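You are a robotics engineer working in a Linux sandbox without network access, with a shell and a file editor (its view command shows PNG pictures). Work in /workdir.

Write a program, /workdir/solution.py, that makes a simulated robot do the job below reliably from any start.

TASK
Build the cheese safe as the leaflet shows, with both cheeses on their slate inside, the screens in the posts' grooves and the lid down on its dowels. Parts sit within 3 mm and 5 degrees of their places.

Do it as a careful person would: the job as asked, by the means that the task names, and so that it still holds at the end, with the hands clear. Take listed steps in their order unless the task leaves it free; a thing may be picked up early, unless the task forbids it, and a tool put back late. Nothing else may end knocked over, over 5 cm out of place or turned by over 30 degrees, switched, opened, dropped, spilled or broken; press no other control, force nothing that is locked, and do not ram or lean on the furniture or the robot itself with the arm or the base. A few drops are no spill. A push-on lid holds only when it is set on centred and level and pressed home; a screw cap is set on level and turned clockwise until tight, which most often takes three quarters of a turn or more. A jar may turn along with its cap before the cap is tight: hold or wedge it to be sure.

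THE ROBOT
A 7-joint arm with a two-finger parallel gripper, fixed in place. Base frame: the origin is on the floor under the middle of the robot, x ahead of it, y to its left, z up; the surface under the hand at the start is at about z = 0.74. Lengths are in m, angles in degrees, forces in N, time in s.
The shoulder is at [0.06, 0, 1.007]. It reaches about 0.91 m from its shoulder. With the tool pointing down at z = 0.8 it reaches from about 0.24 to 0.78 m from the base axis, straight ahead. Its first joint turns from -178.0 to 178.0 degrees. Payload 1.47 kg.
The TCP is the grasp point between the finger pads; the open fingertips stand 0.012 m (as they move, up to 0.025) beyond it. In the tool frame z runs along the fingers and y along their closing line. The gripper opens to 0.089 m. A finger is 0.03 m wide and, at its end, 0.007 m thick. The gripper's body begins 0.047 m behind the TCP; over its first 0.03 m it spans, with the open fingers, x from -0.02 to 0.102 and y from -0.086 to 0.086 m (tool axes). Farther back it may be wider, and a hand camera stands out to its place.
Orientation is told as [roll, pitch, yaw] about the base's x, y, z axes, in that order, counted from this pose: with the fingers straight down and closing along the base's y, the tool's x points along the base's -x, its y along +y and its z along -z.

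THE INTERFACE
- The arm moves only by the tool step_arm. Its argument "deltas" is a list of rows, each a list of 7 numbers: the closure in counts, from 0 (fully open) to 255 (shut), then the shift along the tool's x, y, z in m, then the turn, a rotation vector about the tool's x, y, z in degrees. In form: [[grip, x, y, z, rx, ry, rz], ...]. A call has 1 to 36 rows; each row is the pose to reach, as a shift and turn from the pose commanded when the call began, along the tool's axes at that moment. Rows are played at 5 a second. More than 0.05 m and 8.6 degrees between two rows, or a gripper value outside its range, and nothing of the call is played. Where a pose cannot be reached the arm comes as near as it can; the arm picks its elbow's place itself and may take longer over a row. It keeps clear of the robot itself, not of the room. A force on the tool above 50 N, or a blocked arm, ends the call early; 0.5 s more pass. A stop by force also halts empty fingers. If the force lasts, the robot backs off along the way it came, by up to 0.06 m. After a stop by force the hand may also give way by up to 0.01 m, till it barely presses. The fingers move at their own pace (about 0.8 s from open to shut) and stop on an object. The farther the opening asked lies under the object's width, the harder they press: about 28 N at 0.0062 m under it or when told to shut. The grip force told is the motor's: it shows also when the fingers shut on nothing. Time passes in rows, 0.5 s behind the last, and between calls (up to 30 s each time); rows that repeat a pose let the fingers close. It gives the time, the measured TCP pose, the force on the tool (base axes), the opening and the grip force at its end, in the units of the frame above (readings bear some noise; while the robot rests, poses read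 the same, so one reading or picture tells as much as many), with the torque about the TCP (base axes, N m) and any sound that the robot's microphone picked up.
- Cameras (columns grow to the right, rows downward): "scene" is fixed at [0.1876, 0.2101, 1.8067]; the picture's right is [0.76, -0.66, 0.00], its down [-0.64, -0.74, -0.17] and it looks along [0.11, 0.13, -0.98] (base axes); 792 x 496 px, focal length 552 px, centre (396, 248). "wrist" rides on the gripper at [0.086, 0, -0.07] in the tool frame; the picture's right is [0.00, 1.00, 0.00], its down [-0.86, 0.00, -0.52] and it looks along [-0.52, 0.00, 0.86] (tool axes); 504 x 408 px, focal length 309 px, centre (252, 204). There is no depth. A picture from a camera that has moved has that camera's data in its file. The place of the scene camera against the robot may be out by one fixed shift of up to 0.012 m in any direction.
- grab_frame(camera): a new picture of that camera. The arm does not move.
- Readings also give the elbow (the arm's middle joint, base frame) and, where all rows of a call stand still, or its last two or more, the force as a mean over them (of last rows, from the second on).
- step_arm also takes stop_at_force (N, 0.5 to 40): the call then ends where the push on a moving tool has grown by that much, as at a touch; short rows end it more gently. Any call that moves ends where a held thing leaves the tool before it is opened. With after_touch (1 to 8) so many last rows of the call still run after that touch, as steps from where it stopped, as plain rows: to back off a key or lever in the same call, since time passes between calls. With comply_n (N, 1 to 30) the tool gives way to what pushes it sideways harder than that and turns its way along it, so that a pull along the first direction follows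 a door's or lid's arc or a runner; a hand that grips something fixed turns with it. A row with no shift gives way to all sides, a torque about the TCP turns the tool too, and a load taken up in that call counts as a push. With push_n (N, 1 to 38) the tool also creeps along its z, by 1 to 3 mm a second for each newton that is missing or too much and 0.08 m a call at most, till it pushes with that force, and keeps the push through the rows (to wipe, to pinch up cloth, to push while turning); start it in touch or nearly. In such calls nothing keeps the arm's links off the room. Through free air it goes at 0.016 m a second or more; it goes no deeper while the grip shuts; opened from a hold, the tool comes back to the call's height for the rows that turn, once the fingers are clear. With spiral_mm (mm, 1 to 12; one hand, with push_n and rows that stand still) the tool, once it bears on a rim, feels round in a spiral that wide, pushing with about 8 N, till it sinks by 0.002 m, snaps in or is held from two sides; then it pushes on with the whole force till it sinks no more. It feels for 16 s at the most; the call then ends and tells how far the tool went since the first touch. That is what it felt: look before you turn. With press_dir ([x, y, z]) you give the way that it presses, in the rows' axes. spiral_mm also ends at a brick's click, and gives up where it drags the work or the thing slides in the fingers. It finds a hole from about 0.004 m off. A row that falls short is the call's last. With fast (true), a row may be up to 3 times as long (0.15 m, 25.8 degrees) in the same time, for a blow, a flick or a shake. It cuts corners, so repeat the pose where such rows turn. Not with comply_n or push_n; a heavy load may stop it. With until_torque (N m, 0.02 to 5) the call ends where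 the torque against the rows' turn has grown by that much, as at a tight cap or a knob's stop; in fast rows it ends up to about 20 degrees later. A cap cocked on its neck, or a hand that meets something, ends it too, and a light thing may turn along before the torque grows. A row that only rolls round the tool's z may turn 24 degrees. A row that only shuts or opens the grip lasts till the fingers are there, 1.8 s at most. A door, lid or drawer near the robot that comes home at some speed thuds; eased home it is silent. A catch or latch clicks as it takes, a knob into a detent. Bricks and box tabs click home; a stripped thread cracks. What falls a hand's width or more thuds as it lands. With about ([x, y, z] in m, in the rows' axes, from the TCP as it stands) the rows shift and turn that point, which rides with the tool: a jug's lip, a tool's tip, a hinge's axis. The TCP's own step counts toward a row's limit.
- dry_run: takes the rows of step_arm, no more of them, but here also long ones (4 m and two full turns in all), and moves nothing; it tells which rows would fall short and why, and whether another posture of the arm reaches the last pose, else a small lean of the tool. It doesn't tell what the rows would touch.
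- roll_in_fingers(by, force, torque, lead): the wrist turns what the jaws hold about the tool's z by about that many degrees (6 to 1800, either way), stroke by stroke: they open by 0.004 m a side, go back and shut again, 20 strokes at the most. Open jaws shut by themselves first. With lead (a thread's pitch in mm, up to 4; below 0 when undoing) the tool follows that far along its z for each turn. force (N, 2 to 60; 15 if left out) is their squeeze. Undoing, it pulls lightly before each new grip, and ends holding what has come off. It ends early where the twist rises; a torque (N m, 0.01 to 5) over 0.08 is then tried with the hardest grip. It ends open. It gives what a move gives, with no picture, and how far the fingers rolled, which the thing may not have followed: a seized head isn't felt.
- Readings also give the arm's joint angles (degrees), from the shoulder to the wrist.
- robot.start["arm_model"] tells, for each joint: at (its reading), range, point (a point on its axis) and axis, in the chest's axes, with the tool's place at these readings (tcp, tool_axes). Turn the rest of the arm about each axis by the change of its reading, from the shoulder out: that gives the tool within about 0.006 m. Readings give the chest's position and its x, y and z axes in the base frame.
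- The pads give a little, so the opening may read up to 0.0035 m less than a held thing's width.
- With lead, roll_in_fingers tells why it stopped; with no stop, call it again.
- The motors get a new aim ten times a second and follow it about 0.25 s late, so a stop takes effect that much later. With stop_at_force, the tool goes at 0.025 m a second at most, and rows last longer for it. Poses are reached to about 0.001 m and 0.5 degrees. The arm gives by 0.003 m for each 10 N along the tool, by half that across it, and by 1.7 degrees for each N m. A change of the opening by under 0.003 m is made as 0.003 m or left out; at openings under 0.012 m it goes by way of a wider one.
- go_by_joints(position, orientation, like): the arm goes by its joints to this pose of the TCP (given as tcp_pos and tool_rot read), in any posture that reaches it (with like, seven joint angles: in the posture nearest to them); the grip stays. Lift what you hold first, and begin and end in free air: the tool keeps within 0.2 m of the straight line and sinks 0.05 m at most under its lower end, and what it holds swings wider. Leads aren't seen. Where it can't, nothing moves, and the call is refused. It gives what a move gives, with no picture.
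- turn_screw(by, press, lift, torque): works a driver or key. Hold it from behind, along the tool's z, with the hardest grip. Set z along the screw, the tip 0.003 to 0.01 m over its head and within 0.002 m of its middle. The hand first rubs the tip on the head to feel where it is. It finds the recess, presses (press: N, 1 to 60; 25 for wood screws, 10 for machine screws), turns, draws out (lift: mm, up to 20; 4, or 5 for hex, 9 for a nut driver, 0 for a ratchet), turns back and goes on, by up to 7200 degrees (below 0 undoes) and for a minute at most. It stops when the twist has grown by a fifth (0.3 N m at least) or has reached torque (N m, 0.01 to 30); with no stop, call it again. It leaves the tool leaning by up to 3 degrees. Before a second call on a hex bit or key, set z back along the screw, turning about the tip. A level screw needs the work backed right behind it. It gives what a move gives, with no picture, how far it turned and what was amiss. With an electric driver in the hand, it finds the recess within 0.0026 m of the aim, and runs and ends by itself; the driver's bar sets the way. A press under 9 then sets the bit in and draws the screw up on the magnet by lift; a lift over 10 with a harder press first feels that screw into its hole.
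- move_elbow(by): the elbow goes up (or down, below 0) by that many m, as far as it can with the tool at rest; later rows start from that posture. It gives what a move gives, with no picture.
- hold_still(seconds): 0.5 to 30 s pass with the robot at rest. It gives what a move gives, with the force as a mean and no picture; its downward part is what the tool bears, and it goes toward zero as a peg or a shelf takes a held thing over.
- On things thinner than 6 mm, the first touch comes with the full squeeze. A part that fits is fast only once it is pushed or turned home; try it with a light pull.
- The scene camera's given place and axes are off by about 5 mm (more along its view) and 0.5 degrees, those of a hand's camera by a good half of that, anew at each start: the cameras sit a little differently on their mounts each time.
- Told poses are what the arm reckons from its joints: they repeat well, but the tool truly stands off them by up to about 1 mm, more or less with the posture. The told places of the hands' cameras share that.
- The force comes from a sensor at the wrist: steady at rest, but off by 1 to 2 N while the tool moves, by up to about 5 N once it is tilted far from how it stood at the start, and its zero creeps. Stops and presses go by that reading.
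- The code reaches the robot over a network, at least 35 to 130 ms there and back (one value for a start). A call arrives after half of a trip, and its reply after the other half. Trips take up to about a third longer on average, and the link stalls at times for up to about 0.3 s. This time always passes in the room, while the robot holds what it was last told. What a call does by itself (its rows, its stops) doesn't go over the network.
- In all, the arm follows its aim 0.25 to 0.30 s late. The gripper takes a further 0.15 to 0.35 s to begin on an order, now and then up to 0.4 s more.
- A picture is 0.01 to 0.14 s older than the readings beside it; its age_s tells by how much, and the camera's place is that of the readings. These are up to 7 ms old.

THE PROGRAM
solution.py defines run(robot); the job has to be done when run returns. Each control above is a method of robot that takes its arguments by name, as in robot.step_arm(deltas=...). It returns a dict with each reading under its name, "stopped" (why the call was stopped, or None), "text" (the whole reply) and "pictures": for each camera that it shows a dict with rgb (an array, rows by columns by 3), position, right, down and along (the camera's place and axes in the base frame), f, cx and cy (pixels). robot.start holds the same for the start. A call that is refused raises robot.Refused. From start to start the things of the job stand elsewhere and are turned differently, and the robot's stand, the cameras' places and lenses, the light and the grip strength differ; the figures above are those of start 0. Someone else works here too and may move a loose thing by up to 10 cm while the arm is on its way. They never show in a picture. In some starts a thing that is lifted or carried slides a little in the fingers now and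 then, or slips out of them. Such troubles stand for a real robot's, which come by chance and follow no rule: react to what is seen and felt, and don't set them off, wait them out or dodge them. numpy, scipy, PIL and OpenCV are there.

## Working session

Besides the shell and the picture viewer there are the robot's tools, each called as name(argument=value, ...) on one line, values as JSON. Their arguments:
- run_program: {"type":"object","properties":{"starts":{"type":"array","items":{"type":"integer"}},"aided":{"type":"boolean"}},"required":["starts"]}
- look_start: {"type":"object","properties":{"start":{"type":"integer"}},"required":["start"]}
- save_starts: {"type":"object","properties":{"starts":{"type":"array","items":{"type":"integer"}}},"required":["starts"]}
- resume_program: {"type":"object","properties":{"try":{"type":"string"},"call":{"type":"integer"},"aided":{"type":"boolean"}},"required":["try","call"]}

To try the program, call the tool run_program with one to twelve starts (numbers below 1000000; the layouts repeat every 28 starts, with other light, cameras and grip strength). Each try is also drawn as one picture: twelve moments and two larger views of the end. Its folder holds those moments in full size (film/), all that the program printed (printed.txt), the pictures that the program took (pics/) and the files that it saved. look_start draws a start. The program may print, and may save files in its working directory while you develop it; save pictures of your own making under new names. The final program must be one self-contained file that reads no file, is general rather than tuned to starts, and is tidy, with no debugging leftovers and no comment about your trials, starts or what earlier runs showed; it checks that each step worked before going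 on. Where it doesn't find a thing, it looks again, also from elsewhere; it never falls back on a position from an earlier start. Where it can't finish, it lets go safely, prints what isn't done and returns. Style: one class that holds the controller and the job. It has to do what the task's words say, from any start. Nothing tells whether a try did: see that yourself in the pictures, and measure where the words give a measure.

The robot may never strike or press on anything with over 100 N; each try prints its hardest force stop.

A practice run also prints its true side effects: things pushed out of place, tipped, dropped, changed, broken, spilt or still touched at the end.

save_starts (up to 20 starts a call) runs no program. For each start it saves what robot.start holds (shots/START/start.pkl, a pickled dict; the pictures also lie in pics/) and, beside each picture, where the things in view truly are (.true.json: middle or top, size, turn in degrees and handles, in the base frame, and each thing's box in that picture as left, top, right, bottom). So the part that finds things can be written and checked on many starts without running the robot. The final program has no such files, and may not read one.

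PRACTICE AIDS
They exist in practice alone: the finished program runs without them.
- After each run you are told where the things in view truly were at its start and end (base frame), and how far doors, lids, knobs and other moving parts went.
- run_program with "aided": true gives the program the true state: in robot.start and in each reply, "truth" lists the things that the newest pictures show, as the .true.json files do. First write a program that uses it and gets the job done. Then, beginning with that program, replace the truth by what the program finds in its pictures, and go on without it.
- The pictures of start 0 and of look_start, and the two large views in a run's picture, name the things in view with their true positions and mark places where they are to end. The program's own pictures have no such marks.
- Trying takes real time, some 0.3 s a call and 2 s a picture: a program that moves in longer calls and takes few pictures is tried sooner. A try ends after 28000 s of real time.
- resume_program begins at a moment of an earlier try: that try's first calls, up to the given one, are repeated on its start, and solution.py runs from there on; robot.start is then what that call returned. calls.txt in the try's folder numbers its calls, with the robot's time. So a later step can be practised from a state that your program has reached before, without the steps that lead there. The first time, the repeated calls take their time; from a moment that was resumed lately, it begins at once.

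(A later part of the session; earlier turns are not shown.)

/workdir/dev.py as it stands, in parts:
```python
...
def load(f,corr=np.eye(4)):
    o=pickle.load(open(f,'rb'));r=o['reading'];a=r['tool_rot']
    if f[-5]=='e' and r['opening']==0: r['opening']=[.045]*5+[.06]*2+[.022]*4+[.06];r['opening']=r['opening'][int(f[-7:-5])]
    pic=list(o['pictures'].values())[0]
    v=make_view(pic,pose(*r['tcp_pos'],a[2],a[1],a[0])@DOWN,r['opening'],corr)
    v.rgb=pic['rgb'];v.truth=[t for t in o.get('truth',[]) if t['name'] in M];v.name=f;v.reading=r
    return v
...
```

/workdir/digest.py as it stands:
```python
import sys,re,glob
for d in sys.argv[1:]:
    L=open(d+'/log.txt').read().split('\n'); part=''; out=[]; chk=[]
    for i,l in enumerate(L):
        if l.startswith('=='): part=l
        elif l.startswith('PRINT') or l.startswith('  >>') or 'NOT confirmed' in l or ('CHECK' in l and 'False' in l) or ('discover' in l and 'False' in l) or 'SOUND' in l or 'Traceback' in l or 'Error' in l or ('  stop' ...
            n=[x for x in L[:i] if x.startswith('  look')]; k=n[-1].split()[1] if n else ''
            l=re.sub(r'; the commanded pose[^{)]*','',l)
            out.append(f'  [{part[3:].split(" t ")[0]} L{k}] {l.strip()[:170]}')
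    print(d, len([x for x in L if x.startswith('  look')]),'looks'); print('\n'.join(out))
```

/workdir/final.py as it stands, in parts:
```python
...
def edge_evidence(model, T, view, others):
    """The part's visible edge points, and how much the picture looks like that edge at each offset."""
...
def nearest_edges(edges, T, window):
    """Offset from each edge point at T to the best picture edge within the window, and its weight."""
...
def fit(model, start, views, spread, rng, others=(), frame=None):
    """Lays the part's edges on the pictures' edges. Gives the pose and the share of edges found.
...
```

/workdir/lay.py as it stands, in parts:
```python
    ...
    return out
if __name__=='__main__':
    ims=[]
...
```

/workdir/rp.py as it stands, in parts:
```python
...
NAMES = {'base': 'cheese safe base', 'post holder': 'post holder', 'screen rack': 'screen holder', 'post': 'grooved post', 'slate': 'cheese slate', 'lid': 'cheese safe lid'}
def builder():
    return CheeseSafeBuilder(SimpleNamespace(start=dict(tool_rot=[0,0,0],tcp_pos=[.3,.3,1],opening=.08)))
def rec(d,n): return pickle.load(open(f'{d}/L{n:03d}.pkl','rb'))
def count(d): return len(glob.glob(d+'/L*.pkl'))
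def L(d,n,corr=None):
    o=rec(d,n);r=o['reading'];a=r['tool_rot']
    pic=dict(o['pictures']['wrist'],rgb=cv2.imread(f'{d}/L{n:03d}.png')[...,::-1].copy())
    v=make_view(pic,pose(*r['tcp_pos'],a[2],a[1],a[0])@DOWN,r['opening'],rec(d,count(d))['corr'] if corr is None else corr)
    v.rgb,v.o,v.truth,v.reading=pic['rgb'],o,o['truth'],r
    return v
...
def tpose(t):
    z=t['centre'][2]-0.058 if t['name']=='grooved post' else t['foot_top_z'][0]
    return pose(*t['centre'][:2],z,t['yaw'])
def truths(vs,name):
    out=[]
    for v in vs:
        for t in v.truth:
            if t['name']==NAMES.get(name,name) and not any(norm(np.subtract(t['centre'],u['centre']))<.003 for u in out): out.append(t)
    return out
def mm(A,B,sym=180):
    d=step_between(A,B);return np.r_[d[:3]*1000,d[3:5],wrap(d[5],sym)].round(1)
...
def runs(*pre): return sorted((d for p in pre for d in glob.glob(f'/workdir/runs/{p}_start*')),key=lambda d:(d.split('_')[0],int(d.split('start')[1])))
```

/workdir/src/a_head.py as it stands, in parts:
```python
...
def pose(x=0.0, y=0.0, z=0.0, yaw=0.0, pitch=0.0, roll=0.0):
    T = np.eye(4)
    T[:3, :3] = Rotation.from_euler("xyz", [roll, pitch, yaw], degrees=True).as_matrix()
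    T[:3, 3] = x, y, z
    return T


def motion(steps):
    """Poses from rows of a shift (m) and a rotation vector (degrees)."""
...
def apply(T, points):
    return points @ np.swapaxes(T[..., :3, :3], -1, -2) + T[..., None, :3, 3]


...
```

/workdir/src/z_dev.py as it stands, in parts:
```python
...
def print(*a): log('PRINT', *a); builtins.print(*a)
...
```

```bash
cd /workdir && python digest.py $(ls -dv runs/016_*) | grep -v "NOT confirmed base" | cut -c1-220; grep -E "^==|  look" runs/016_start8/log.txt | cut -c1-110 | head -70
```

```text
runs/016_start4 81 looks
  [ L4] discover base False None
  [ L4] >> find base
  [lid L75] NOT confirmed lid [0.76]
  [lid L75] PRINT lid: it has moved; trying again
  [lid L75] >> recover lid
  [lid L75] >> find lid
  [lid L81] PRINT The cheese safe is built.
runs/016_start7 78 looks
  [round cheese L40] stop stopped in row 8: the held thing left the tool{} short [ 284.3 -232.1   74.1    0.3   -0.2   59.2] F [-0.6, 0.1, 0.0] open 0.0416 t 230.6 call 125
  [round cheese L40] PRINT round cheese: the arm was stopped (stopped in row 8: the held thing left the tool); trying again
  [round cheese L40] >> recover round cheese
  [round cheese L40] >> find round cheese
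  [short screen L54] >> work_in short screen
  [short screen L55] stop None {'push_n': 16, 'spiral_mm': 3, 'press_dir': [-0.003490651415223732, -0.003490630148980776, 0.9999878153526974]} short [-1.2 -0.7 -0.6 -0.3 -0.2  0.6] F [-0.6, -
  [short screen L59] >> work_in short screen
  [long screen L66] >> bring_nearer long screen
  [lid L78] PRINT The cheese safe is built.
runs/016_start8 57 looks
  [ L7] discover square cheese False None
  [ L7] >> find square cheese
  [post L37] >> work_in post
  [short screen L57] stop None {} short [ 61.  -31.4  19.8  -0.    0.1  -0.1] F [-0.2, -0.1, -0.2] open 0.0221 t 304.0 call 170
  [short screen L57] PRINT short screen: the arm was stopped (out of reach); trying again
  [short screen L57] stop None {} short [  0.6  -0.4 -61.9   0.1   0.1   0.1] F [-0.5, 0.1, -0.2] open 0.0221 t 305.6 call 172
  [short screen L57] PRINT Stopped: the arm was stopped (out of reach).
  [short screen L57] stop None {} short [  1.   -1.6 -71.8  -0.   -0.1  -0.5] F [-0.6, 0.2, -0.4] open 0.0221 t 306.5 call 173
  [short screen L57] PRINT The hand may not be clear: the arm was stopped (out of reach).
  [short screen L57] PRINT Not in place: short screen, short screen, long screen, long screen, lid
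runs/016_start9 126 looks
  [slate L34] stop stopped in row 6: the held thing left the tool{} short [ -38.2 -260.8   -9.    -0.    -0.3  -22.2] F [-0.6, -0.1, 0.3] open 0.0 t 201.1 call 104
  [slate L34] PRINT slate: the arm was stopped (stopped in row 6: the held thing left the tool); trying again
  [slate L34] >> recover slate
  [slate L34] >> find slate
  [slate L42] CHECK slate False [ 0.5 -2.8  0.   0.   0.   0.8]
  [round cheese L47] PRINT round cheese: the fingers met something; trying again
  [round cheese L47] >> recover round cheese
  [round cheese L47] >> find round cheese
  [square cheese L56] NOT confirmed square cheese [0.85]
  [square cheese L56] >> recover square cheese
  [square cheese L56] >> find square cheese
  [square cheese L58] NOT confirmed square cheese [0.83]
  [square cheese L58] >> recover square cheese
  [square cheese L58] >> find square cheese
  [square cheese L60] NOT confirmed square cheese [0.84]
  [square cheese L60] >> recover square cheese
  [square cheese L60] >> find square cheese
  [square cheese L62] NOT confirmed square cheese [0.85]
  [square cheese L62] >> recover square cheese
  [square cheese L62] >> find square cheese
  [square cheese L64] NOT confirmed square cheese [0.85]
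  [square cheese L64] >> recover square cheese
  [square cheese L64] >> find square cheese
  [square cheese L66] NOT confirmed square cheese [0.83]
  [square cheese L66] >> recover square cheese
  [square cheese L66] >> find square cheese
  [square cheese L68] NOT confirmed square cheese [0.83]
  [square cheese L68] >> recover square cheese
  [square cheese L68] >> find square cheese
  [square cheese L70] NOT confirmed square cheese [0.83]
  [square cheese L70] >> recover square cheese
  [square cheese L70] >> find square cheese
  [square cheese L71] PRINT square cheese: it doesn't stay in view; trying again
  [square cheese L71] >> recover square cheese
  [square cheese L71] >> find square cheese
  [square cheese L73] NOT confirmed square cheese [0.84]
  [square cheese L73] >> recover square cheese
  [square cheese L73] >> find square cheese
  [square cheese L75] NOT confirmed square cheese [0.83]
  [square cheese L75] >> recover square cheese
  [square cheese L75] >> find square cheese
  [square cheese L77] NOT confirmed square cheese [0.83]
  [square cheese L77] >> recover square cheese
  [square cheese L77] >> find square cheese
  [square cheese L79] NOT confirmed square cheese [0.82]
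  [square cheese L79] >> recover square cheese
  [square cheese L79] >> find square cheese
  [square cheese L81] NOT confirmed square cheese [0.82]
  [square cheese L81] >> recover square cheese
  [square cheese L81] >> find square cheese
  [short screen L96] >> work_in short screen
  [long screen L103] >> bring_nearer long screen
  [lid L109] NOT confirmed lid [0.92]
  [lid L109] >> recover lid
  [lid L109] >> find lid
  [lid L112] NOT confirmed lid [0.75]
  [lid L112] PRINT lid: it has moved; trying again
  [lid L112] >> recover lid
  [lid L112] >> find lid
  [lid L115] NOT confirmed lid [0.75]
  [lid L115] PRINT lid: it has moved; trying again
  [lid L115] >> recover lid
  [lid L115] >> find lid
  [lid L118] NOT confirmed lid [0.76]
  [lid L118] PRINT lid: it has moved; trying again
  [lid L118] >> recover lid
  [lid L118] >> find lid
  [lid L126] PRINT The cheese safe is built.
runs/016_start10 73 looks
  [round cheese L38] stop stopped in row 15: the held thing left the tool{} short [110.9   2.2  74.    0.1   0.  -30.8] F [-0.1, 0.4, 0.1] open 0.0416 t 236.6 call 119
  [round cheese L38] PRINT round cheese: the arm was stopped (stopped in row 15: the held thing left the tool); trying again
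  [round cheese L38] >> recover round cheese
  [round cheese L38] >> find round cheese
  [long screen L65] >> bring_nearer long screen
  [lid L73] PRINT The cheese safe is built.
  look 1 call 3 t=4.7 z=1.111 r=0.510 tw=-0 tilt=28 J3=6 open=0.0888 gf=0.1
  look 2 call 5 t=7.7 z=1.111 r=0.509 tw=-0 tilt=28 J3=-9 open=0.0888 gf=0.1
  look 3 call 7 t=10.9 z=1.110 r=0.510 tw=0 tilt=28 J3=-23 open=0.0888 gf=0.0
  look 4 call 9 t=14.0 z=1.109 r=0.510 tw=0 tilt=28 J3=-36 open=0.0888 gf=0.1
  look 5 call 12 t=23.1 z=0.970 r=0.395 tw=-151 tilt=0 J3=-52 open=0.0888 gf=0.1
  look 6 call 14 t=27.0 z=0.930 r=0.474 tw=-61 tilt=0 J3=-51 open=0.0888 gf=0.1
  look 7 call 16 t=31.0 z=0.970 r=0.521 tw=22 tilt=0 J3=-65 open=0.0888 gf=0.1
  look 8 call 18 t=51.4 z=1.110 r=0.440 tw=0 tilt=28 J3=-45 open=0.0888 gf=0.1
  look 9 call 20 t=54.0 z=1.110 r=0.441 tw=-0 tilt=28 J3=-41 open=0.0888 gf=0.1
  look 10 call 22 t=56.7 z=1.110 r=0.439 tw=0 tilt=28 J3=-34 open=0.0888 gf=0.1
  look 11 call 24 t=59.4 z=1.110 r=0.439 tw=-0 tilt=28 J3=-26 open=0.0888 gf=0.0
  look 12 call 26 t=62.0 z=1.110 r=0.439 tw=0 tilt=28 J3=-16 open=0.0888 gf=0.1
== post t 62.0 call 26
  look 13 call 28 t=67.5 z=0.921 r=0.441 tw=-40 tilt=0 J3=-51 open=0.0424 gf=0.1
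  look 14 call 33 t=75.0 z=0.870 r=0.441 tw=-39 tilt=0 J3=-55 open=0.024 gf=27.7
  look 15 call 35 t=77.3 z=0.869 r=0.447 tw=-32 tilt=1 J3=-56 open=0.024 gf=28.2
  look 16 call 37 t=82.4 z=0.870 r=0.480 tw=-10 tilt=1 J3=-60 open=0.024 gf=27.8
  look 17 call 40 t=89.8 z=0.870 r=0.549 tw=30 tilt=0 J3=-61 open=0.024 gf=27.4
  look 18 call 45 t=95.9 z=0.923 r=0.550 tw=30 tilt=0 J3=-65 open=0.0419 gf=0.0
== post t 95.9 call 45
  look 19 call 47 t=99.2 z=0.921 r=0.488 tw=55 tilt=0 J3=-76 open=0.0419 gf=0.1
  look 20 call 52 t=106.2 z=0.870 r=0.489 tw=55 tilt=0 J3=-69 open=0.024 gf=27.7
  look 21 call 54 t=108.8 z=0.869 r=0.476 tw=52 tilt=1 J3=-71 open=0.024 gf=27.8
  look 22 call 56 t=114.0 z=0.869 r=0.448 tw=41 tilt=1 J3=-79 open=0.024 gf=27.6
  look 23 call 60 t=127.7 z=0.868 r=0.488 tw=12 tilt=1 J3=-67 open=0.024 gf=28.4
  look 24 call 65 t=134.2 z=0.922 r=0.487 tw=12 tilt=1 J3=-74 open=0.0419 gf=0.0
== post t 134.2 call 65
  look 25 call 67 t=138.4 z=0.919 r=0.538 tw=-31 tilt=0 J3=-42 open=0.0419 gf=0.1
  look 26 call 72 t=145.7 z=0.868 r=0.537 tw=-32 tilt=0 J3=-40 open=0.024 gf=27.6
  look 27 call 74 t=148.1 z=0.868 r=0.520 tw=-24 tilt=0 J3=-45 open=0.024 gf=28.2
  look 28 call 76 t=155.6 z=0.869 r=0.455 tw=20 tilt=0 J3=-67 open=0.024 gf=28.3
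  look 29 call 79 t=160.0 z=0.867 r=0.442 tw=38 tilt=0 J3=-76 open=0.024 gf=27.9
  look 30 call 81 t=161.3 z=0.867 r=0.443 tw=38 tilt=0 J3=-75 open=0.024 gf=28.0
  look 31 call 86 t=167.5 z=0.920 r=0.442 tw=38 tilt=1 J3=-102 open=0.0419 gf=0.0
== post t 167.5 call 86
  look 32 call 88 t=171.1 z=0.921 r=0.587 tw=61 tilt=0 J3=-55 open=0.0419 gf=0.2
  look 33 call 93 t=178.8 z=0.870 r=0.587 tw=62 tilt=0 J3=-53 open=0.024 gf=27.9
  look 34 call 95 t=181.3 z=0.869 r=0.560 tw=60 tilt=0 J3=-55 open=0.024 gf=28.2
  look 35 call 98 t=194.8 z=0.869 r=0.377 tw=36 tilt=0 J3=-119 open=0.024 gf=28.3
  look 36 call 101 t=202.4 z=0.868 r=0.363 tw=16 tilt=0 J3=-132 open=0.024 gf=28.0
  look 37 call 103 t=203.7 z=0.868 r=0.363 tw=17 tilt=0 J3=-132 open=0.024 gf=27.4
  look 38 call 106 t=206.8 z=0.854 r=0.362 tw=17 tilt=0 J3=-130 open=0.024 gf=27.9
  look 39 call 109 t=210.3 z=0.924 r=0.362 tw=17 tilt=0 J3=-136 open=0.0419 gf=0.0
== slate t 210.3 call 109
  look 40 call 111 t=213.1 z=0.877 r=0.336 tw=-22 tilt=0 J3=-148 open=0.0451 gf=0.1
  look 41 call 114 t=217.1 z=0.807 r=0.334 tw=-22 tilt=0 J3=-141 open=0.0451 gf=0.0
  look 42 call 118 t=225.2 z=0.973 r=0.453 tw=-66 tilt=0 J3=-129 open=0.0176 gf=27.7
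  look 43 call 121 t=232.2 z=0.840 r=0.452 tw=-65 tilt=0 J3=-129 open=0.0176 gf=28.4
  look 44 call 123 t=233.5 z=0.841 r=0.453 tw=-66 tilt=0 J3=-128 open=0.0176 gf=28.2
  look 45 call 125 t=234.7 z=0.841 r=0.453 tw=-65 tilt=0 J3=-128 open=0.0176 gf=28.4
  look 46 call 130 t=240.7 z=0.897 r=0.454 tw=-66 tilt=0 J3=-121 open=0.0448 gf=0.0
== round cheese t 240.7 call 130
  look 47 call 132 t=245.4 z=0.837 r=0.425 tw=-40 tilt=0 J3=-138 open=0.0675 gf=0.0
  look 48 call 135 t=249.5 z=0.767 r=0.426 tw=-40 tilt=0 J3=-142 open=0.0675 gf=0.0
  look 49 call 140 t=258.2 z=0.878 r=0.470 tw=-61 tilt=0 J3=-117 open=0.0432 gf=2.5
  look 50 call 143 t=262.6 z=0.806 r=0.470 tw=-61 tilt=0 J3=-126 open=0.0432 gf=2.7
  look 51 call 148 t=268.8 z=0.862 r=0.470 tw=-61 tilt=0 J3=-117 open=0.0675 gf=0.0
== square cheese t 268.8 call 148
  look 52 call 151 t=275.0 z=0.836 r=0.458 tw=-17 tilt=0 J3=-140 open=0.0675 gf=0.0
  look 53 call 154 t=279.1 z=0.766 r=0.458 tw=-19 tilt=0 J3=-146 open=0.0675 gf=0.1
  look 54 call 159 t=288.4 z=0.877 r=0.439 tw=-68 tilt=0 J3=-111 open=0.0416 gf=4.5
  look 55 call 162 t=292.8 z=0.805 r=0.439 tw=-68 tilt=1 J3=-123 open=0.0416 gf=4.7
  look 56 call 164 t=294.1 z=0.806 r=0.440 tw=-69 tilt=1 J3=-123 open=0.0416 gf=4.4
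  look 57 call 169 t=300.3 z=0.862 r=0.439 tw=-69 tilt=1 J3=-114 open=0.0685 gf=0.1
== short screen t 300.3 call 169
```

```bash
cd /workdir && ls runs/016_start8 | head -8; ls runs | tail -30; ls runs/016_start8 | grep -v "^L"
```

```text
L001.pkl
L001.png
L002.pkl
L002.png
L003.pkl
L003.png
L004.pkl
L004.png
012_start13
012_start6
012_start7
012_start9
013_start14
013_start15
013_start16
013_start17
013_start18
013_start19
013_start20
013_start21
013_start22
013_start23
014_start0
014_start1
014_start2
015_start10
015_start3
015_start4
015_start5
015_start6
015_start7
015_start8
015_start9
016_start10
016_start4
016_start7
016_start8
016_start9
calls.txt
film
film.png
log.txt
pics
printed.txt
solution.py
```

```bash
cd /workdir && cat u6.py u7.py && grep -A3 -E "look (56|57|109|112) " runs/016_start9/log.txt | cut -c1-170
```

```text
from rp import *
ims=[]
for d,n,name in (('016_start9',56,'square cheese'),('016_start9',109,'lid'),('016_start9',112,'lid'),('016_start4',75,'lid')):
    v=L('runs/'+d,n);b=builder();restore(b,v);it=[t for t in b.things if t.name==name][0]
    T,q=b.match(it,[it.pose],[v],it.play);print(q,mm(tpose(truths([v],name)[0]),T,90))
    ims.append(overlay(v,[(it.model,T)],size=740))
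sheet(ims,'v/m.png',2)
from rp import *
for d in sys.argv[1:]:
  d='runs/'+d
  for n in list(range(1,10))+list(range(10,min(count(d),70),5)):
    v=L(d,n);b=builder();out=[]
    for it in (b.base,b.lid,b.slate,b.cheeses[1]):
        t=truths([v],it.name)
        if not t or t[0]['tilt']: continue
        T0=tpose(t[0]);oth=[(next(x for x in b.things if NAMES.get(x.name,x.name)==u['name']).model,tpose(u)) for u in v.truth if u is not t[0] and 'leaflet' not in u['name']]
        T,q=fit(it.model,T0,[v],(.003,.003,.004,.3,.3,1),b.rng,oth)
        e=edge_evidence(it.model,T,v,oth)
        if q>.6 and e.rim.sum()>60: out.append(f"{it.name[:5]} q{q:.2f} d{distance(T,v.camera):.2f} {((T-T0)[:3,3]*1000).round(1)}")
    print(n,' | '.join(out))
  look 56 call 178 t=308.4 z=0.834 r=0.476 tw=-23 tilt=0 J3=-34 open=0.0683 gf=0.0
    match square cheese q=0.47 moved [-0.3  1.6  0.   0.   0.  -0.5] | vs truth [ 0.4 -0.  -0.5] yaw -1.8 tilt 0
    NOT confirmed square cheese [0.85]
  >> recover square cheese
--
  look 57 call 180 t=311.6 z=1.108 r=0.435 tw=-1 tilt=28 J3=-22 open=0.0683 gf=0.0
    match square cheese q=0.82 moved [-3.6 -0.9  0.   0.   0.   0.7] | vs truth [ 0.4  1.6 -0.5] yaw 2.6 tilt 0
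    discover square cheese True ([0.534, 0.013, 0.74], -152)
  grasp tilt 0 effort 0.02 seat 0.90 stretch 0.399
--
  look 109 call 333 t=561.7 z=0.854 r=0.568 tw=-43 tilt=0 J3=-44 open=0.0601 gf=0.1
    match lid q=0.49 moved [ 0.4  0.5  0.   0.   0.  -0.1] | vs truth [-1.   1.1 -0.4] yaw -0.0 tilt 0
    NOT confirmed lid [0.92]
  >> recover lid
--
  look 112 call 340 t=573.0 z=0.785 r=0.570 tw=-13 tilt=0 J3=-41 open=0.0601 gf=0.0
    match lid q=0.45 moved [-2.2  0.3  0.   0.   0.  -0.2] | vs truth [-1.7  2.7 -0.4] yaw -0.2 tilt 0
    NOT confirmed lid [0.75]
PRINT lid: it has moved; trying again
```

```bash
cd /workdir && python u6.py; python - <<'E'
from rp import *
v=L('runs/016_start9',56)
for t in v.truth: print({k:x for k,x in t.items() if k!='box'})
v=L('runs/016_start9',109)
for t in v.truth: print({k:x for k,x in t.items() if k!='box'})
for d in runs('015','016'):
    v=L(d,1);print(d,v.focal, mm(np.eye(4),rec(d,count(d))['corr']))
E
```

```text
0.4567901234567901 [ 0.2  0.4  0.  -0.  -0.  -1.7]
0.48292682926829267 [-1.4 -0.2  0.   0.   0.  -0. ]
0.45 [-3.2  0.2  0.   0.   0.  -0.2]
0.41580756013745707 [ 0.3  0.3  0.  -0.  -0.   0.3]
{'name': 'cheese safe base', 'centre': [0.345, 0.394, 0.75], 'size': [0.216, 0.176, 0.02], 'yaw': -60.0, 'tilt': 0, 'foot_top_z': [0.74, 0.76]}
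{'name': 'grooved post', 'centre': [0.332, 0.288, 0.818], 'size': [0.024, 0.024, 0.14], 'yaw': -60.0, 'tilt': 0, 'foot_top_z': [0.748, 0.887]}
{'name': 'grooved post', 'centre': [0.246, 0.435, 0.818], 'size': [0.024, 0.024, 0.14], 'yaw': -60.0, 'tilt': 0, 'foot_top_z': [0.748, 0.887]}
{'name': 'grooved post', 'centre': [0.444, 0.353, 0.818], 'size': [0.024, 0.024, 0.14], 'yaw': -59.0, 'tilt': 0, 'foot_top_z': [0.748, 0.887]}
{'name': 'grooved post', 'centre': [0.358, 0.5, 0.818], 'size': [0.024, 0.024, 0.14], 'yaw': -150.0, 'tilt': 0, 'foot_top_z': [0.748, 0.887]}
{'name': 'short screen', 'centre': [0.216, 0.627, 0.805], 'size': [0.116, 0.006, 0.114], 'yaw': -43.0, 'tilt': 0, 'foot_top_z': [0.748, 0.862]}
{'name': 'short screen', 'centre': [0.243, 0.657, 0.805], 'size': [0.116, 0.006, 0.114], 'yaw': -43.0, 'tilt': 0, 'foot_top_z': [0.748, 0.862]}
{'name': 'long screen', 'centre': [0.27, 0.686, 0.805], 'size': [0.156, 0.006, 0.114], 'yaw': -43.0, 'tilt': 0, 'foot_top_z': [0.748, 0.862]}
{'name': 'long screen', 'centre': [0.297, 0.715, 0.805], 'size': [0.156, 0.006, 0.114], 'yaw': -43.0, 'tilt': 0, 'foot_top_z': [0.748, 0.862]}
{'name': 'cheese slate', 'centre': [0.346, 0.395, 0.795], 'size': [0.136, 0.094, 0.071], 'yaw': 120.0, 'tilt': 0, 'foot_top_z': [0.76, 0.831]}
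{'name': 'round cheese', 'centre': [0.325, 0.427, 0.781], 'size': [0.044, 0.044, 0.031], 'yaw': -16.0, 'tilt': 0, 'foot_top_z': [0.766, 0.797]}
{'name': 'square cheese', 'centre': [0.534, 0.011, 0.753], 'size': [0.042, 0.042, 0.026], 'yaw': -65.0, 'tilt': 0, 'foot_top_z': [0.74, 0.766]}
{'name': 'cheese safe lid', 'centre': [0.585, 0.224, 0.762], 'size': [0.216, 0.176, 0.044], 'yaw': -54.0, 'tilt': 0, 'foot_top_z': [0.74, 0.784]}
{'name': 'cheese safe base', 'centre': [0.345, 0.394, 0.75], 'size': [0.216, 0.176, 0.02], 'yaw': -60.0, 'tilt': 0, 'foot_top_z': [0.74, 0.76]}
{'name': 'grooved post', 'centre': [0.332, 0.288, 0.818], 'size': [0.024, 0.024, 0.14], 'yaw': -60.0, 'tilt': 0, 'foot_top_z': [0.748, 0.887]}
{'name': 'grooved post', 'centre': [0.246, 0.435, 0.818], 'size': [0.024, 0.024, 0.14], 'yaw': -59.0, 'tilt': 0, 'foot_top_z': [0.748, 0.887]}
{'name': 'grooved post', 'centre': [0.445, 0.354, 0.818], 'size': [0.024, 0.024, 0.14], 'yaw': -60.0, 'tilt': 0, 'foot_top_z': [0.748, 0.887]}
{'name': 'grooved post', 'centre': [0.358, 0.5, 0.818], 'size': [0.024, 0.024, 0.14], 'yaw': -150.0, 'tilt': 0, 'foot_top_z': [0.748, 0.887]}
{'name': 'short screen', 'centre': [0.303, 0.468, 0.817], 'size': [0.116, 0.006, 0.114], 'yaw': 31.0, 'tilt': 0, 'foot_top_z': [0.76, 0.874]}
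{'name': 'short screen', 'centre': [0.389, 0.321, 0.817], 'size': [0.116, 0.006, 0.114], 'yaw': -150.0, 'tilt': 0, 'foot_top_z': [0.76, 0.874]}
{'name': 'long screen', 'centre': [0.401, 0.427, 0.817], 'size': [0.156, 0.006, 0.114], 'yaw': -59.0, 'tilt': 0, 'foot_top_z': [0.76, 0.874]}
{'name': 'long screen', 'centre': [0.289, 0.361, 0.817], 'size': [0.156, 0.006, 0.114], 'yaw': -60.0, 'tilt': 0, 'foot_top_z': [0.76, 0.874]}
{'name': 'cheese slate', 'centre': [0.346, 0.395, 0.795], 'size': [0.136, 0.094, 0.071], 'yaw': 120.0, 'tilt': 0, 'foot_top_z': [0.76, 0.831]}
{'name': 'round cheese', 'centre': [0.325, 0.427, 0.781], 'size': [0.044, 0.044, 0.031], 'yaw': -16.0, 'tilt': 0, 'foot_top_z': [0.766, 0.797]}
{'name': 'square cheese', 'centre': [0.364, 0.361, 0.779], 'size': [0.042, 0.042, 0.026], 'yaw': -149.0, 'tilt': 0, 'foot_top_z': [0.766, 0.792]}
{'name': 'cheese safe lid', 'centre': [0.585, 0.224, 0.762], 'size': [0.216, 0.176, 0.044], 'yaw': -54.0, 'tilt': 0, 'foot_top_z': [0.74, 0.784]}
{'name': 'cheese safe leaflet', 'centre': [0.683, 0.497, 0.873], 'size': [0.42, 0.193, 0.265], 'yaw': -64.0, 'tilt': 0, 'foot_top_z': [0.74, 1.005]}
/workdir/runs/015_start3 309.1 [ 2.5  0.4 -2.1  0.2  0.2 -0.2]
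/workdir/runs/015_start4 309.1 [-1.7 -1.   2.7  0.1  0.3 -0.2]
/workdir/runs/015_start5 309.1 [ 0.7  3.7  1.8 -0.1 -0.4 -0.3]
/workdir/runs/015_start6 309.1 [ 1.8 -0.   1.3  0.  -0.2 -0.2]
/workdir/runs/015_start7 309.1 [-0.9  1.6  6.5 -0.4  0.4  0.3]
/workdir/runs/015_start8 309.1 [ 1.9  2.8  0.2 -0.1 -0.4 -0. ]
/workdir/runs/015_start9 309.1 [ 0.3  0.3  3.8  0.1  0.1 -0.2]
/workdir/runs/015_start10 309.1 [ 1.7 -1.4 -0.9 -0.2 -0.   0. ]
/workdir/runs/016_start4 309.1 [-1.8 -0.7  2.8  0.1  0.3 -0.2]
/workdir/runs/016_start7 309.1 [-1.   1.9  6.6 -0.3  0.5  0.4]
/workdir/runs/016_start8 309.1 [ 1.1  2.7  0.1 -0.1 -0.3 -0. ]
/workdir/runs/016_start9 309.1 [ 0.3  0.   3.9  0.1  0.1 -0.2]
/workdir/runs/016_start10 309.1 [ 2.2 -1.2 -1.3 -0.2 -0.1  0. ]
```

View /workdir/v/m.png

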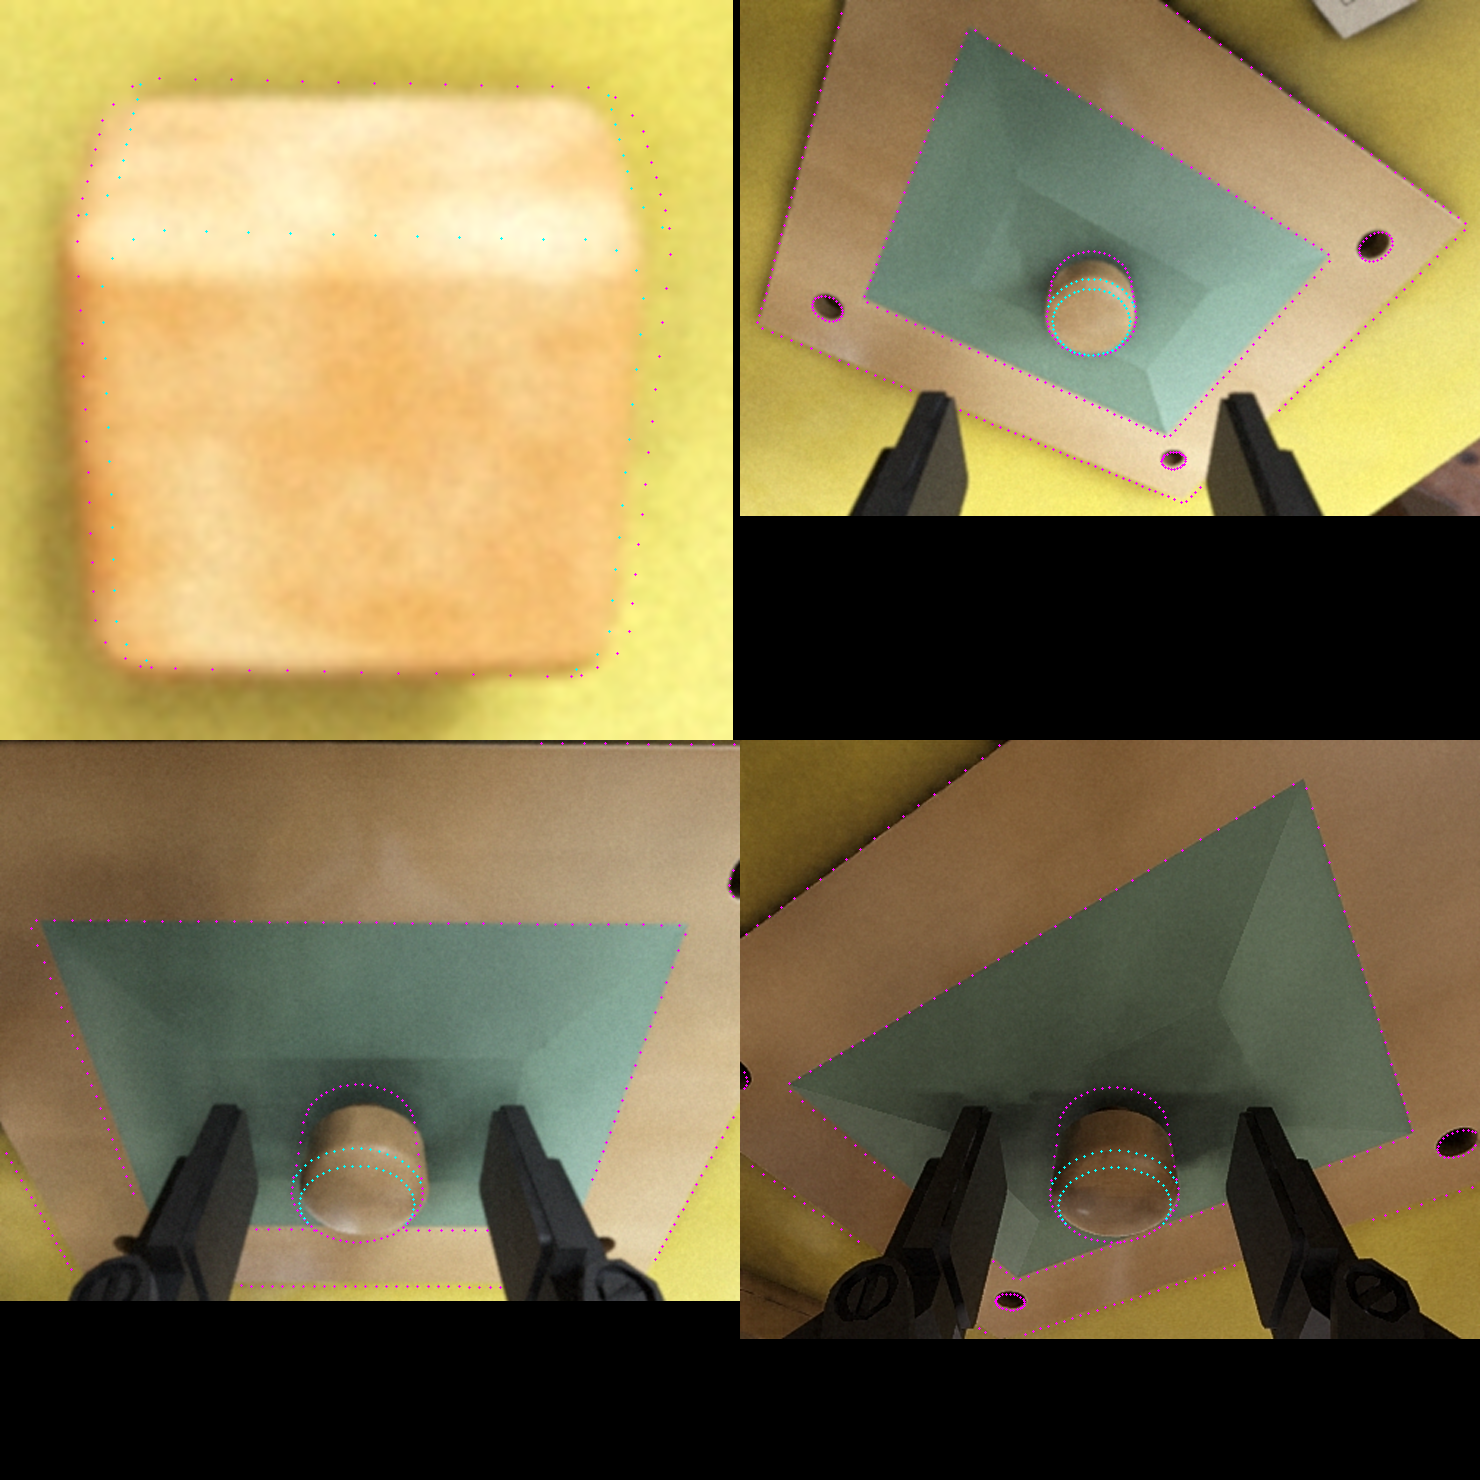

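```bash
cd /workdir && cat > u8.py <<'E'
from rp import *
from scipy.optimize import least_squares
from multiprocessing import Pool
def gather(d):
    b=builder();obs=[];poses={}
    for n in range(1,count(d)+1):
        v=L(d,n)
        for it in (b.base,b.lid,b.slate,b.cheeses[1]):
            t=truths([v],it.name)
            if not t or t[0]['tilt'] or v.o['held']==it.name: continue
            if it is not b.base and abs(t[0]['foot_top_z'][0]-.74)>.0005: continue
            T0=tpose(t[0]);oth=[(next(x for x in b.things if NAMES.get(x.name,x.name)==u['name']).model,tpose(u)) for u in v.truth if u is not t[0] and 'leaflet' not in u['name']]
            T,q=fit(it.model,T0,[v],(.003,.003,.004,.3,.3,1),b.rng,oth)
            e=edge_evidence(it.model,T,v,oth)
            if not e or q<.55 or e.rim.sum()<40: continue
            g,w=nearest_edges(e,T,1.0)
            key=(it.name,)+tuple(t[0]['centre'][:2])+(t[0]['yaw'],)
            poses.setdefault(key,T0)
            obs.append(dict(key=key,told=v.told,f=v.focal,c=v.centre,pts=e.points,tg=e.pixels+e.normals*g[:,None],nr=e.normals,w=w*(abs(g)<2.5),rim=e.rim,n=n))
    pickle.dump((obs,poses,rec(d,count(d))['corr']),open('v/obs_'+os.path.basename(d)+'.pkl','wb'))
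if __name__=='__main__':
    with Pool(os.cpu_count()) as p: p.map(gather,runs('015','016'))
E
nproc; time OMP_NUM_THREADS=1 python u8.py
cat > u9.py <<'E'
from rp import *
from scipy.optimize import least_squares
for f in sorted(glob.glob('v/obs_*.pkl')):
    obs,poses,corr=pickle.load(open(f,'rb'));keys=list(poses)
    def sel(o):
        p=o['pts'];nm=o['key'][0]
        if nm=='base': return (abs(p[:,2]-.02)<1e-4)
        if nm=='lid': return abs(p[:,2]-.01)<1e-4
        return np.zeros(len(p),bool)
    use=[(o,sel(o)) for o in obs if sel(o).sum()>10]
    def res(x,mask):
        x=x*mask;C=motion(np.r_[x[:3]/1000,x[3:6]]);out=[]
        for o,s in use:
            k=keys.index(o['key']);T=poses[o['key']]@pose(x[10+3*k]/1000,x[11+3*k]/1000,0,x[12+3*k])
            l=apply(inv(o['told']@C)@T,o['pts'][s]);u=l[:,:2]/l[:,2:]
            px=u*(1+x[7]/100*(u**2).sum(1,keepdims=True))*o['f']*(1+x[6]/100)+o['c']+x[8:10]
            out.append(((o['tg'][s]-px)*o['nr'][s]).sum(1)*np.sqrt(o['w'][s]))
        return np.r_[np.concatenate(out),x*.02]
    print(f[6:-4],'used',mm(np.eye(4),corr))
    for free in ([],[6],[6,7],[6,7,8,9]):
        mask=np.ones(10+3*len(keys));mask[6:10]=0;mask[free]=1
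        r=least_squares(res,np.zeros(len(mask)),args=(mask,),loss='soft_l1',f_scale=.3)
        print('   ',(r.x*mask)[:10].round(2),round(r.cost,1))
E
OMP_NUM_THREADS=1 python u9.py
```

```text
2
015_start10 used [ 1.7 -1.4 -0.9 -0.2 -0.   0. ]
    [ 2.23 -0.79 -1.37 -0.11 -0.09 -0.03  0.   -0.    0.    0.  ] 305.3
    [ 2.22 -0.82 -1.6  -0.12 -0.09 -0.03  0.07  0.   -0.    0.  ] 304.7
    [ 2.24 -0.8  -1.64 -0.11 -0.09 -0.03  0.15 -0.14  0.   -0.  ] 302.8
    [ 2.91 -0.95 -0.93 -0.02  0.04 -0.06 -0.05 -0.07  1.49 -0.68] 276.1
015_start3 used [ 2.5  0.4 -2.1  0.2  0.2 -0.2]
    [ 3.23  0.46 -2.44  0.15  0.1  -0.18  0.    0.    0.   -0.  ] 378.5
    [ 3.14  0.38 -2.96  0.13  0.12 -0.19  0.22 -0.    0.   -0.  ] 366.2
    [ 3.14  0.38 -2.96  0.13  0.12 -0.18  0.21  0.02 -0.   -0.  ] 366.1
    [ 3.17  0.42 -3.08  0.06  0.13 -0.18  0.23  0.08  0.13  0.51] 361.3
015_start4 used [-1.7 -1.   2.7  0.1  0.3 -0.2]
    [-1.42 -0.23  2.48  0.21  0.21 -0.16  0.   -0.    0.   -0.  ] 111.3
    [-1.44 -0.19  3.13  0.22  0.21 -0.17 -0.17 -0.    0.   -0.  ] 109.8
    [-1.48 -0.15  3.07  0.23  0.21 -0.17 -0.12 -0.09  0.   -0.  ] 109.4
    [-1.57 -0.55  3.38  0.34  0.18 -0.16 -0.18 -0.09 -0.29 -1.  ] 105.1
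015_start5 used [ 0.7  3.7  1.8 -0.1 -0.4 -0.3]
    [ 0.51  3.87  1.45 -0.08 -0.31 -0.27  0.    0.   -0.    0.  ] 447.2
    [ 0.49  3.87  1.37 -0.08 -0.3  -0.27  0.04 -0.    0.   -0.  ] 446.8
    [ 0.49  3.87  1.37 -0.08 -0.3  -0.27  0.03  0.01  0.    0.  ] 446.8
    [ 0.53  3.9   1.32 -0.13 -0.28 -0.27  0.04  0.02  0.18  0.35] 443.6
015_start6 used [ 1.8 -0.   1.3  0.  -0.2 -0.2]
    [ 1.57 -0.1   1.66 -0.05 -0.2  -0.19  0.   -0.   -0.   -0.  ] 382.4
    [ 1.63 -0.09  2.26 -0.04 -0.22 -0.19 -0.28 -0.   -0.   -0.  ] 355.1
    [ 1.63 -0.09  2.27 -0.04 -0.22 -0.19 -0.26 -0.06 -0.   -0.  ] 354.8
    [ 1.69 -0.01  2.12 -0.16 -0.19 -0.18 -0.22 -0.07  0.25  0.82] 342.9
015_start7 used [-0.9  1.6  6.5 -0.4  0.4  0.3]
    [-0.71  1.66  6.4  -0.39  0.39  0.29  0.    0.    0.   -0.  ] 189.6
    [-0.68  1.67  6.83 -0.38  0.39  0.29 -0.13  0.    0.   -0.  ] 187.4
    [-0.67  1.69  6.82 -0.38  0.39  0.29 -0.09 -0.08 -0.    0.  ] 186.8
    [-0.44  1.62  6.8  -0.34  0.43  0.28 -0.08 -0.09  0.49 -0.29] 182.3
015_start8 used [ 1.9  2.8  0.2 -0.1 -0.4 -0. ]
    [ 1.61  2.58  0.05 -0.18 -0.36 -0.16 -0.   -0.   -0.   -0.  ] 266.3
    [ 1.62  2.6   0.38 -0.18 -0.36 -0.16 -0.1  -0.   -0.   -0.  ] 264.9
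    [ 1.66  2.61  0.37 -0.18 -0.37 -0.16 -0.04 -0.17 -0.   -0.  ] 262.8
    [ 1.94  2.43  0.8  -0.03 -0.29 -0.16 -0.14 -0.15  0.71 -1.02] 250.7
015_start9 used [ 0.3  0.3  3.8  0.1  0.1 -0.2]
    [ 0.73  0.71  3.71  0.18 -0.02 -0.28  0.    0.   -0.   -0.  ] 231.2
    [ 0.75  0.73  3.9   0.18 -0.02 -0.28 -0.05 -0.   -0.   -0.  ] 231.2
    [ 0.75  0.73  3.91  0.18 -0.02 -0.28 -0.06  0.02  0.   -0.  ] 231.1
    [ 1.05  0.42  4.42  0.27  0.03 -0.29 -0.19  0.03  0.6  -0.73] 228.2
016_start10 used [ 2.2 -1.2 -1.3 -0.2 -0.1  0. ]
    [ 1.65 -0.74 -1.64 -0.1  -0.01 -0.01  0.   -0.   -0.   -0.  ] 463.1
    [ 1.55 -0.72 -2.28 -0.1   0.01 -0.02  0.28 -0.    0.    0.  ] 446.2
    [ 1.56 -0.73 -2.27 -0.11  0.01 -0.02  0.3  -0.07 -0.    0.  ] 445.8
    [ 1.6  -0.7  -2.33 -0.14  0.05 -0.02  0.31 -0.03  0.32  0.21] 443.8
016_start4 used [-1.8 -0.7  2.8  0.1  0.3 -0.2]
    [-1.66 -0.35  2.66  0.17  0.22 -0.17  0.    0.   -0.    0.  ] 445.4
    [-1.67 -0.33  2.59  0.17  0.22 -0.17  0.03 -0.   -0.    0.  ] 444.9
    [-1.67 -0.33  2.58  0.17  0.22 -0.17  0.01  0.06  0.   -0.  ] 444.6
    [-1.63 -0.31  2.51  0.11  0.25 -0.17  0.03  0.05  0.21  0.4 ] 440.0
016_start7 used [-1.   1.9  6.6 -0.3  0.5  0.4]
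    [-0.79  1.66  6.4  -0.41  0.42  0.32  0.   -0.   -0.   -0.  ] 340.2
    [-0.72  1.66  6.7  -0.41  0.41  0.32 -0.13 -0.   -0.   -0.  ] 335.0
    [-0.72  1.66  6.7  -0.41  0.41  0.32 -0.13  0.    0.    0.  ] 335.0
    [-0.73  1.66  6.67 -0.43  0.4   0.32 -0.12  0.01 -0.05  0.14] 334.6
016_start8 used [ 1.1  2.7  0.1 -0.1 -0.3 -0. ]
    [ 1.1   2.99 -0.28 -0.16 -0.28 -0.16 -0.    0.   -0.    0.  ] 404.7
    [ 1.09  2.98 -0.39 -0.17 -0.28 -0.16  0.05 -0.    0.   -0.  ] 404.2
    [ 1.18  2.98 -0.3  -0.16 -0.3  -0.18  0.23 -0.59 -0.   -0.  ] 382.1
    [ 1.3   3.1  -0.61 -0.37 -0.2  -0.18  0.28 -0.37  0.68  1.37] 362.4
016_start9 used [ 0.3  0.   3.9  0.1  0.1 -0.2]
    [ 0.49  1.14  3.26  0.24  0.01 -0.26  0.   -0.    0.    0.  ] 1172.7
    [ 0.5   1.15  3.22  0.24  0.01 -0.26  0.02  0.   -0.    0.  ] 1172.5
    [ 0.51  1.15  3.17  0.24  0.   -0.26 -0.05  0.22 -0.    0.  ] 1167.1
    [ 0.52  1.18  2.88  0.06 -0.04 -0.27  0.03  0.17 -0.21  1.13] 1142.0
real	1m8.523s
user	2m11.606s
sys	0m0.666s
```

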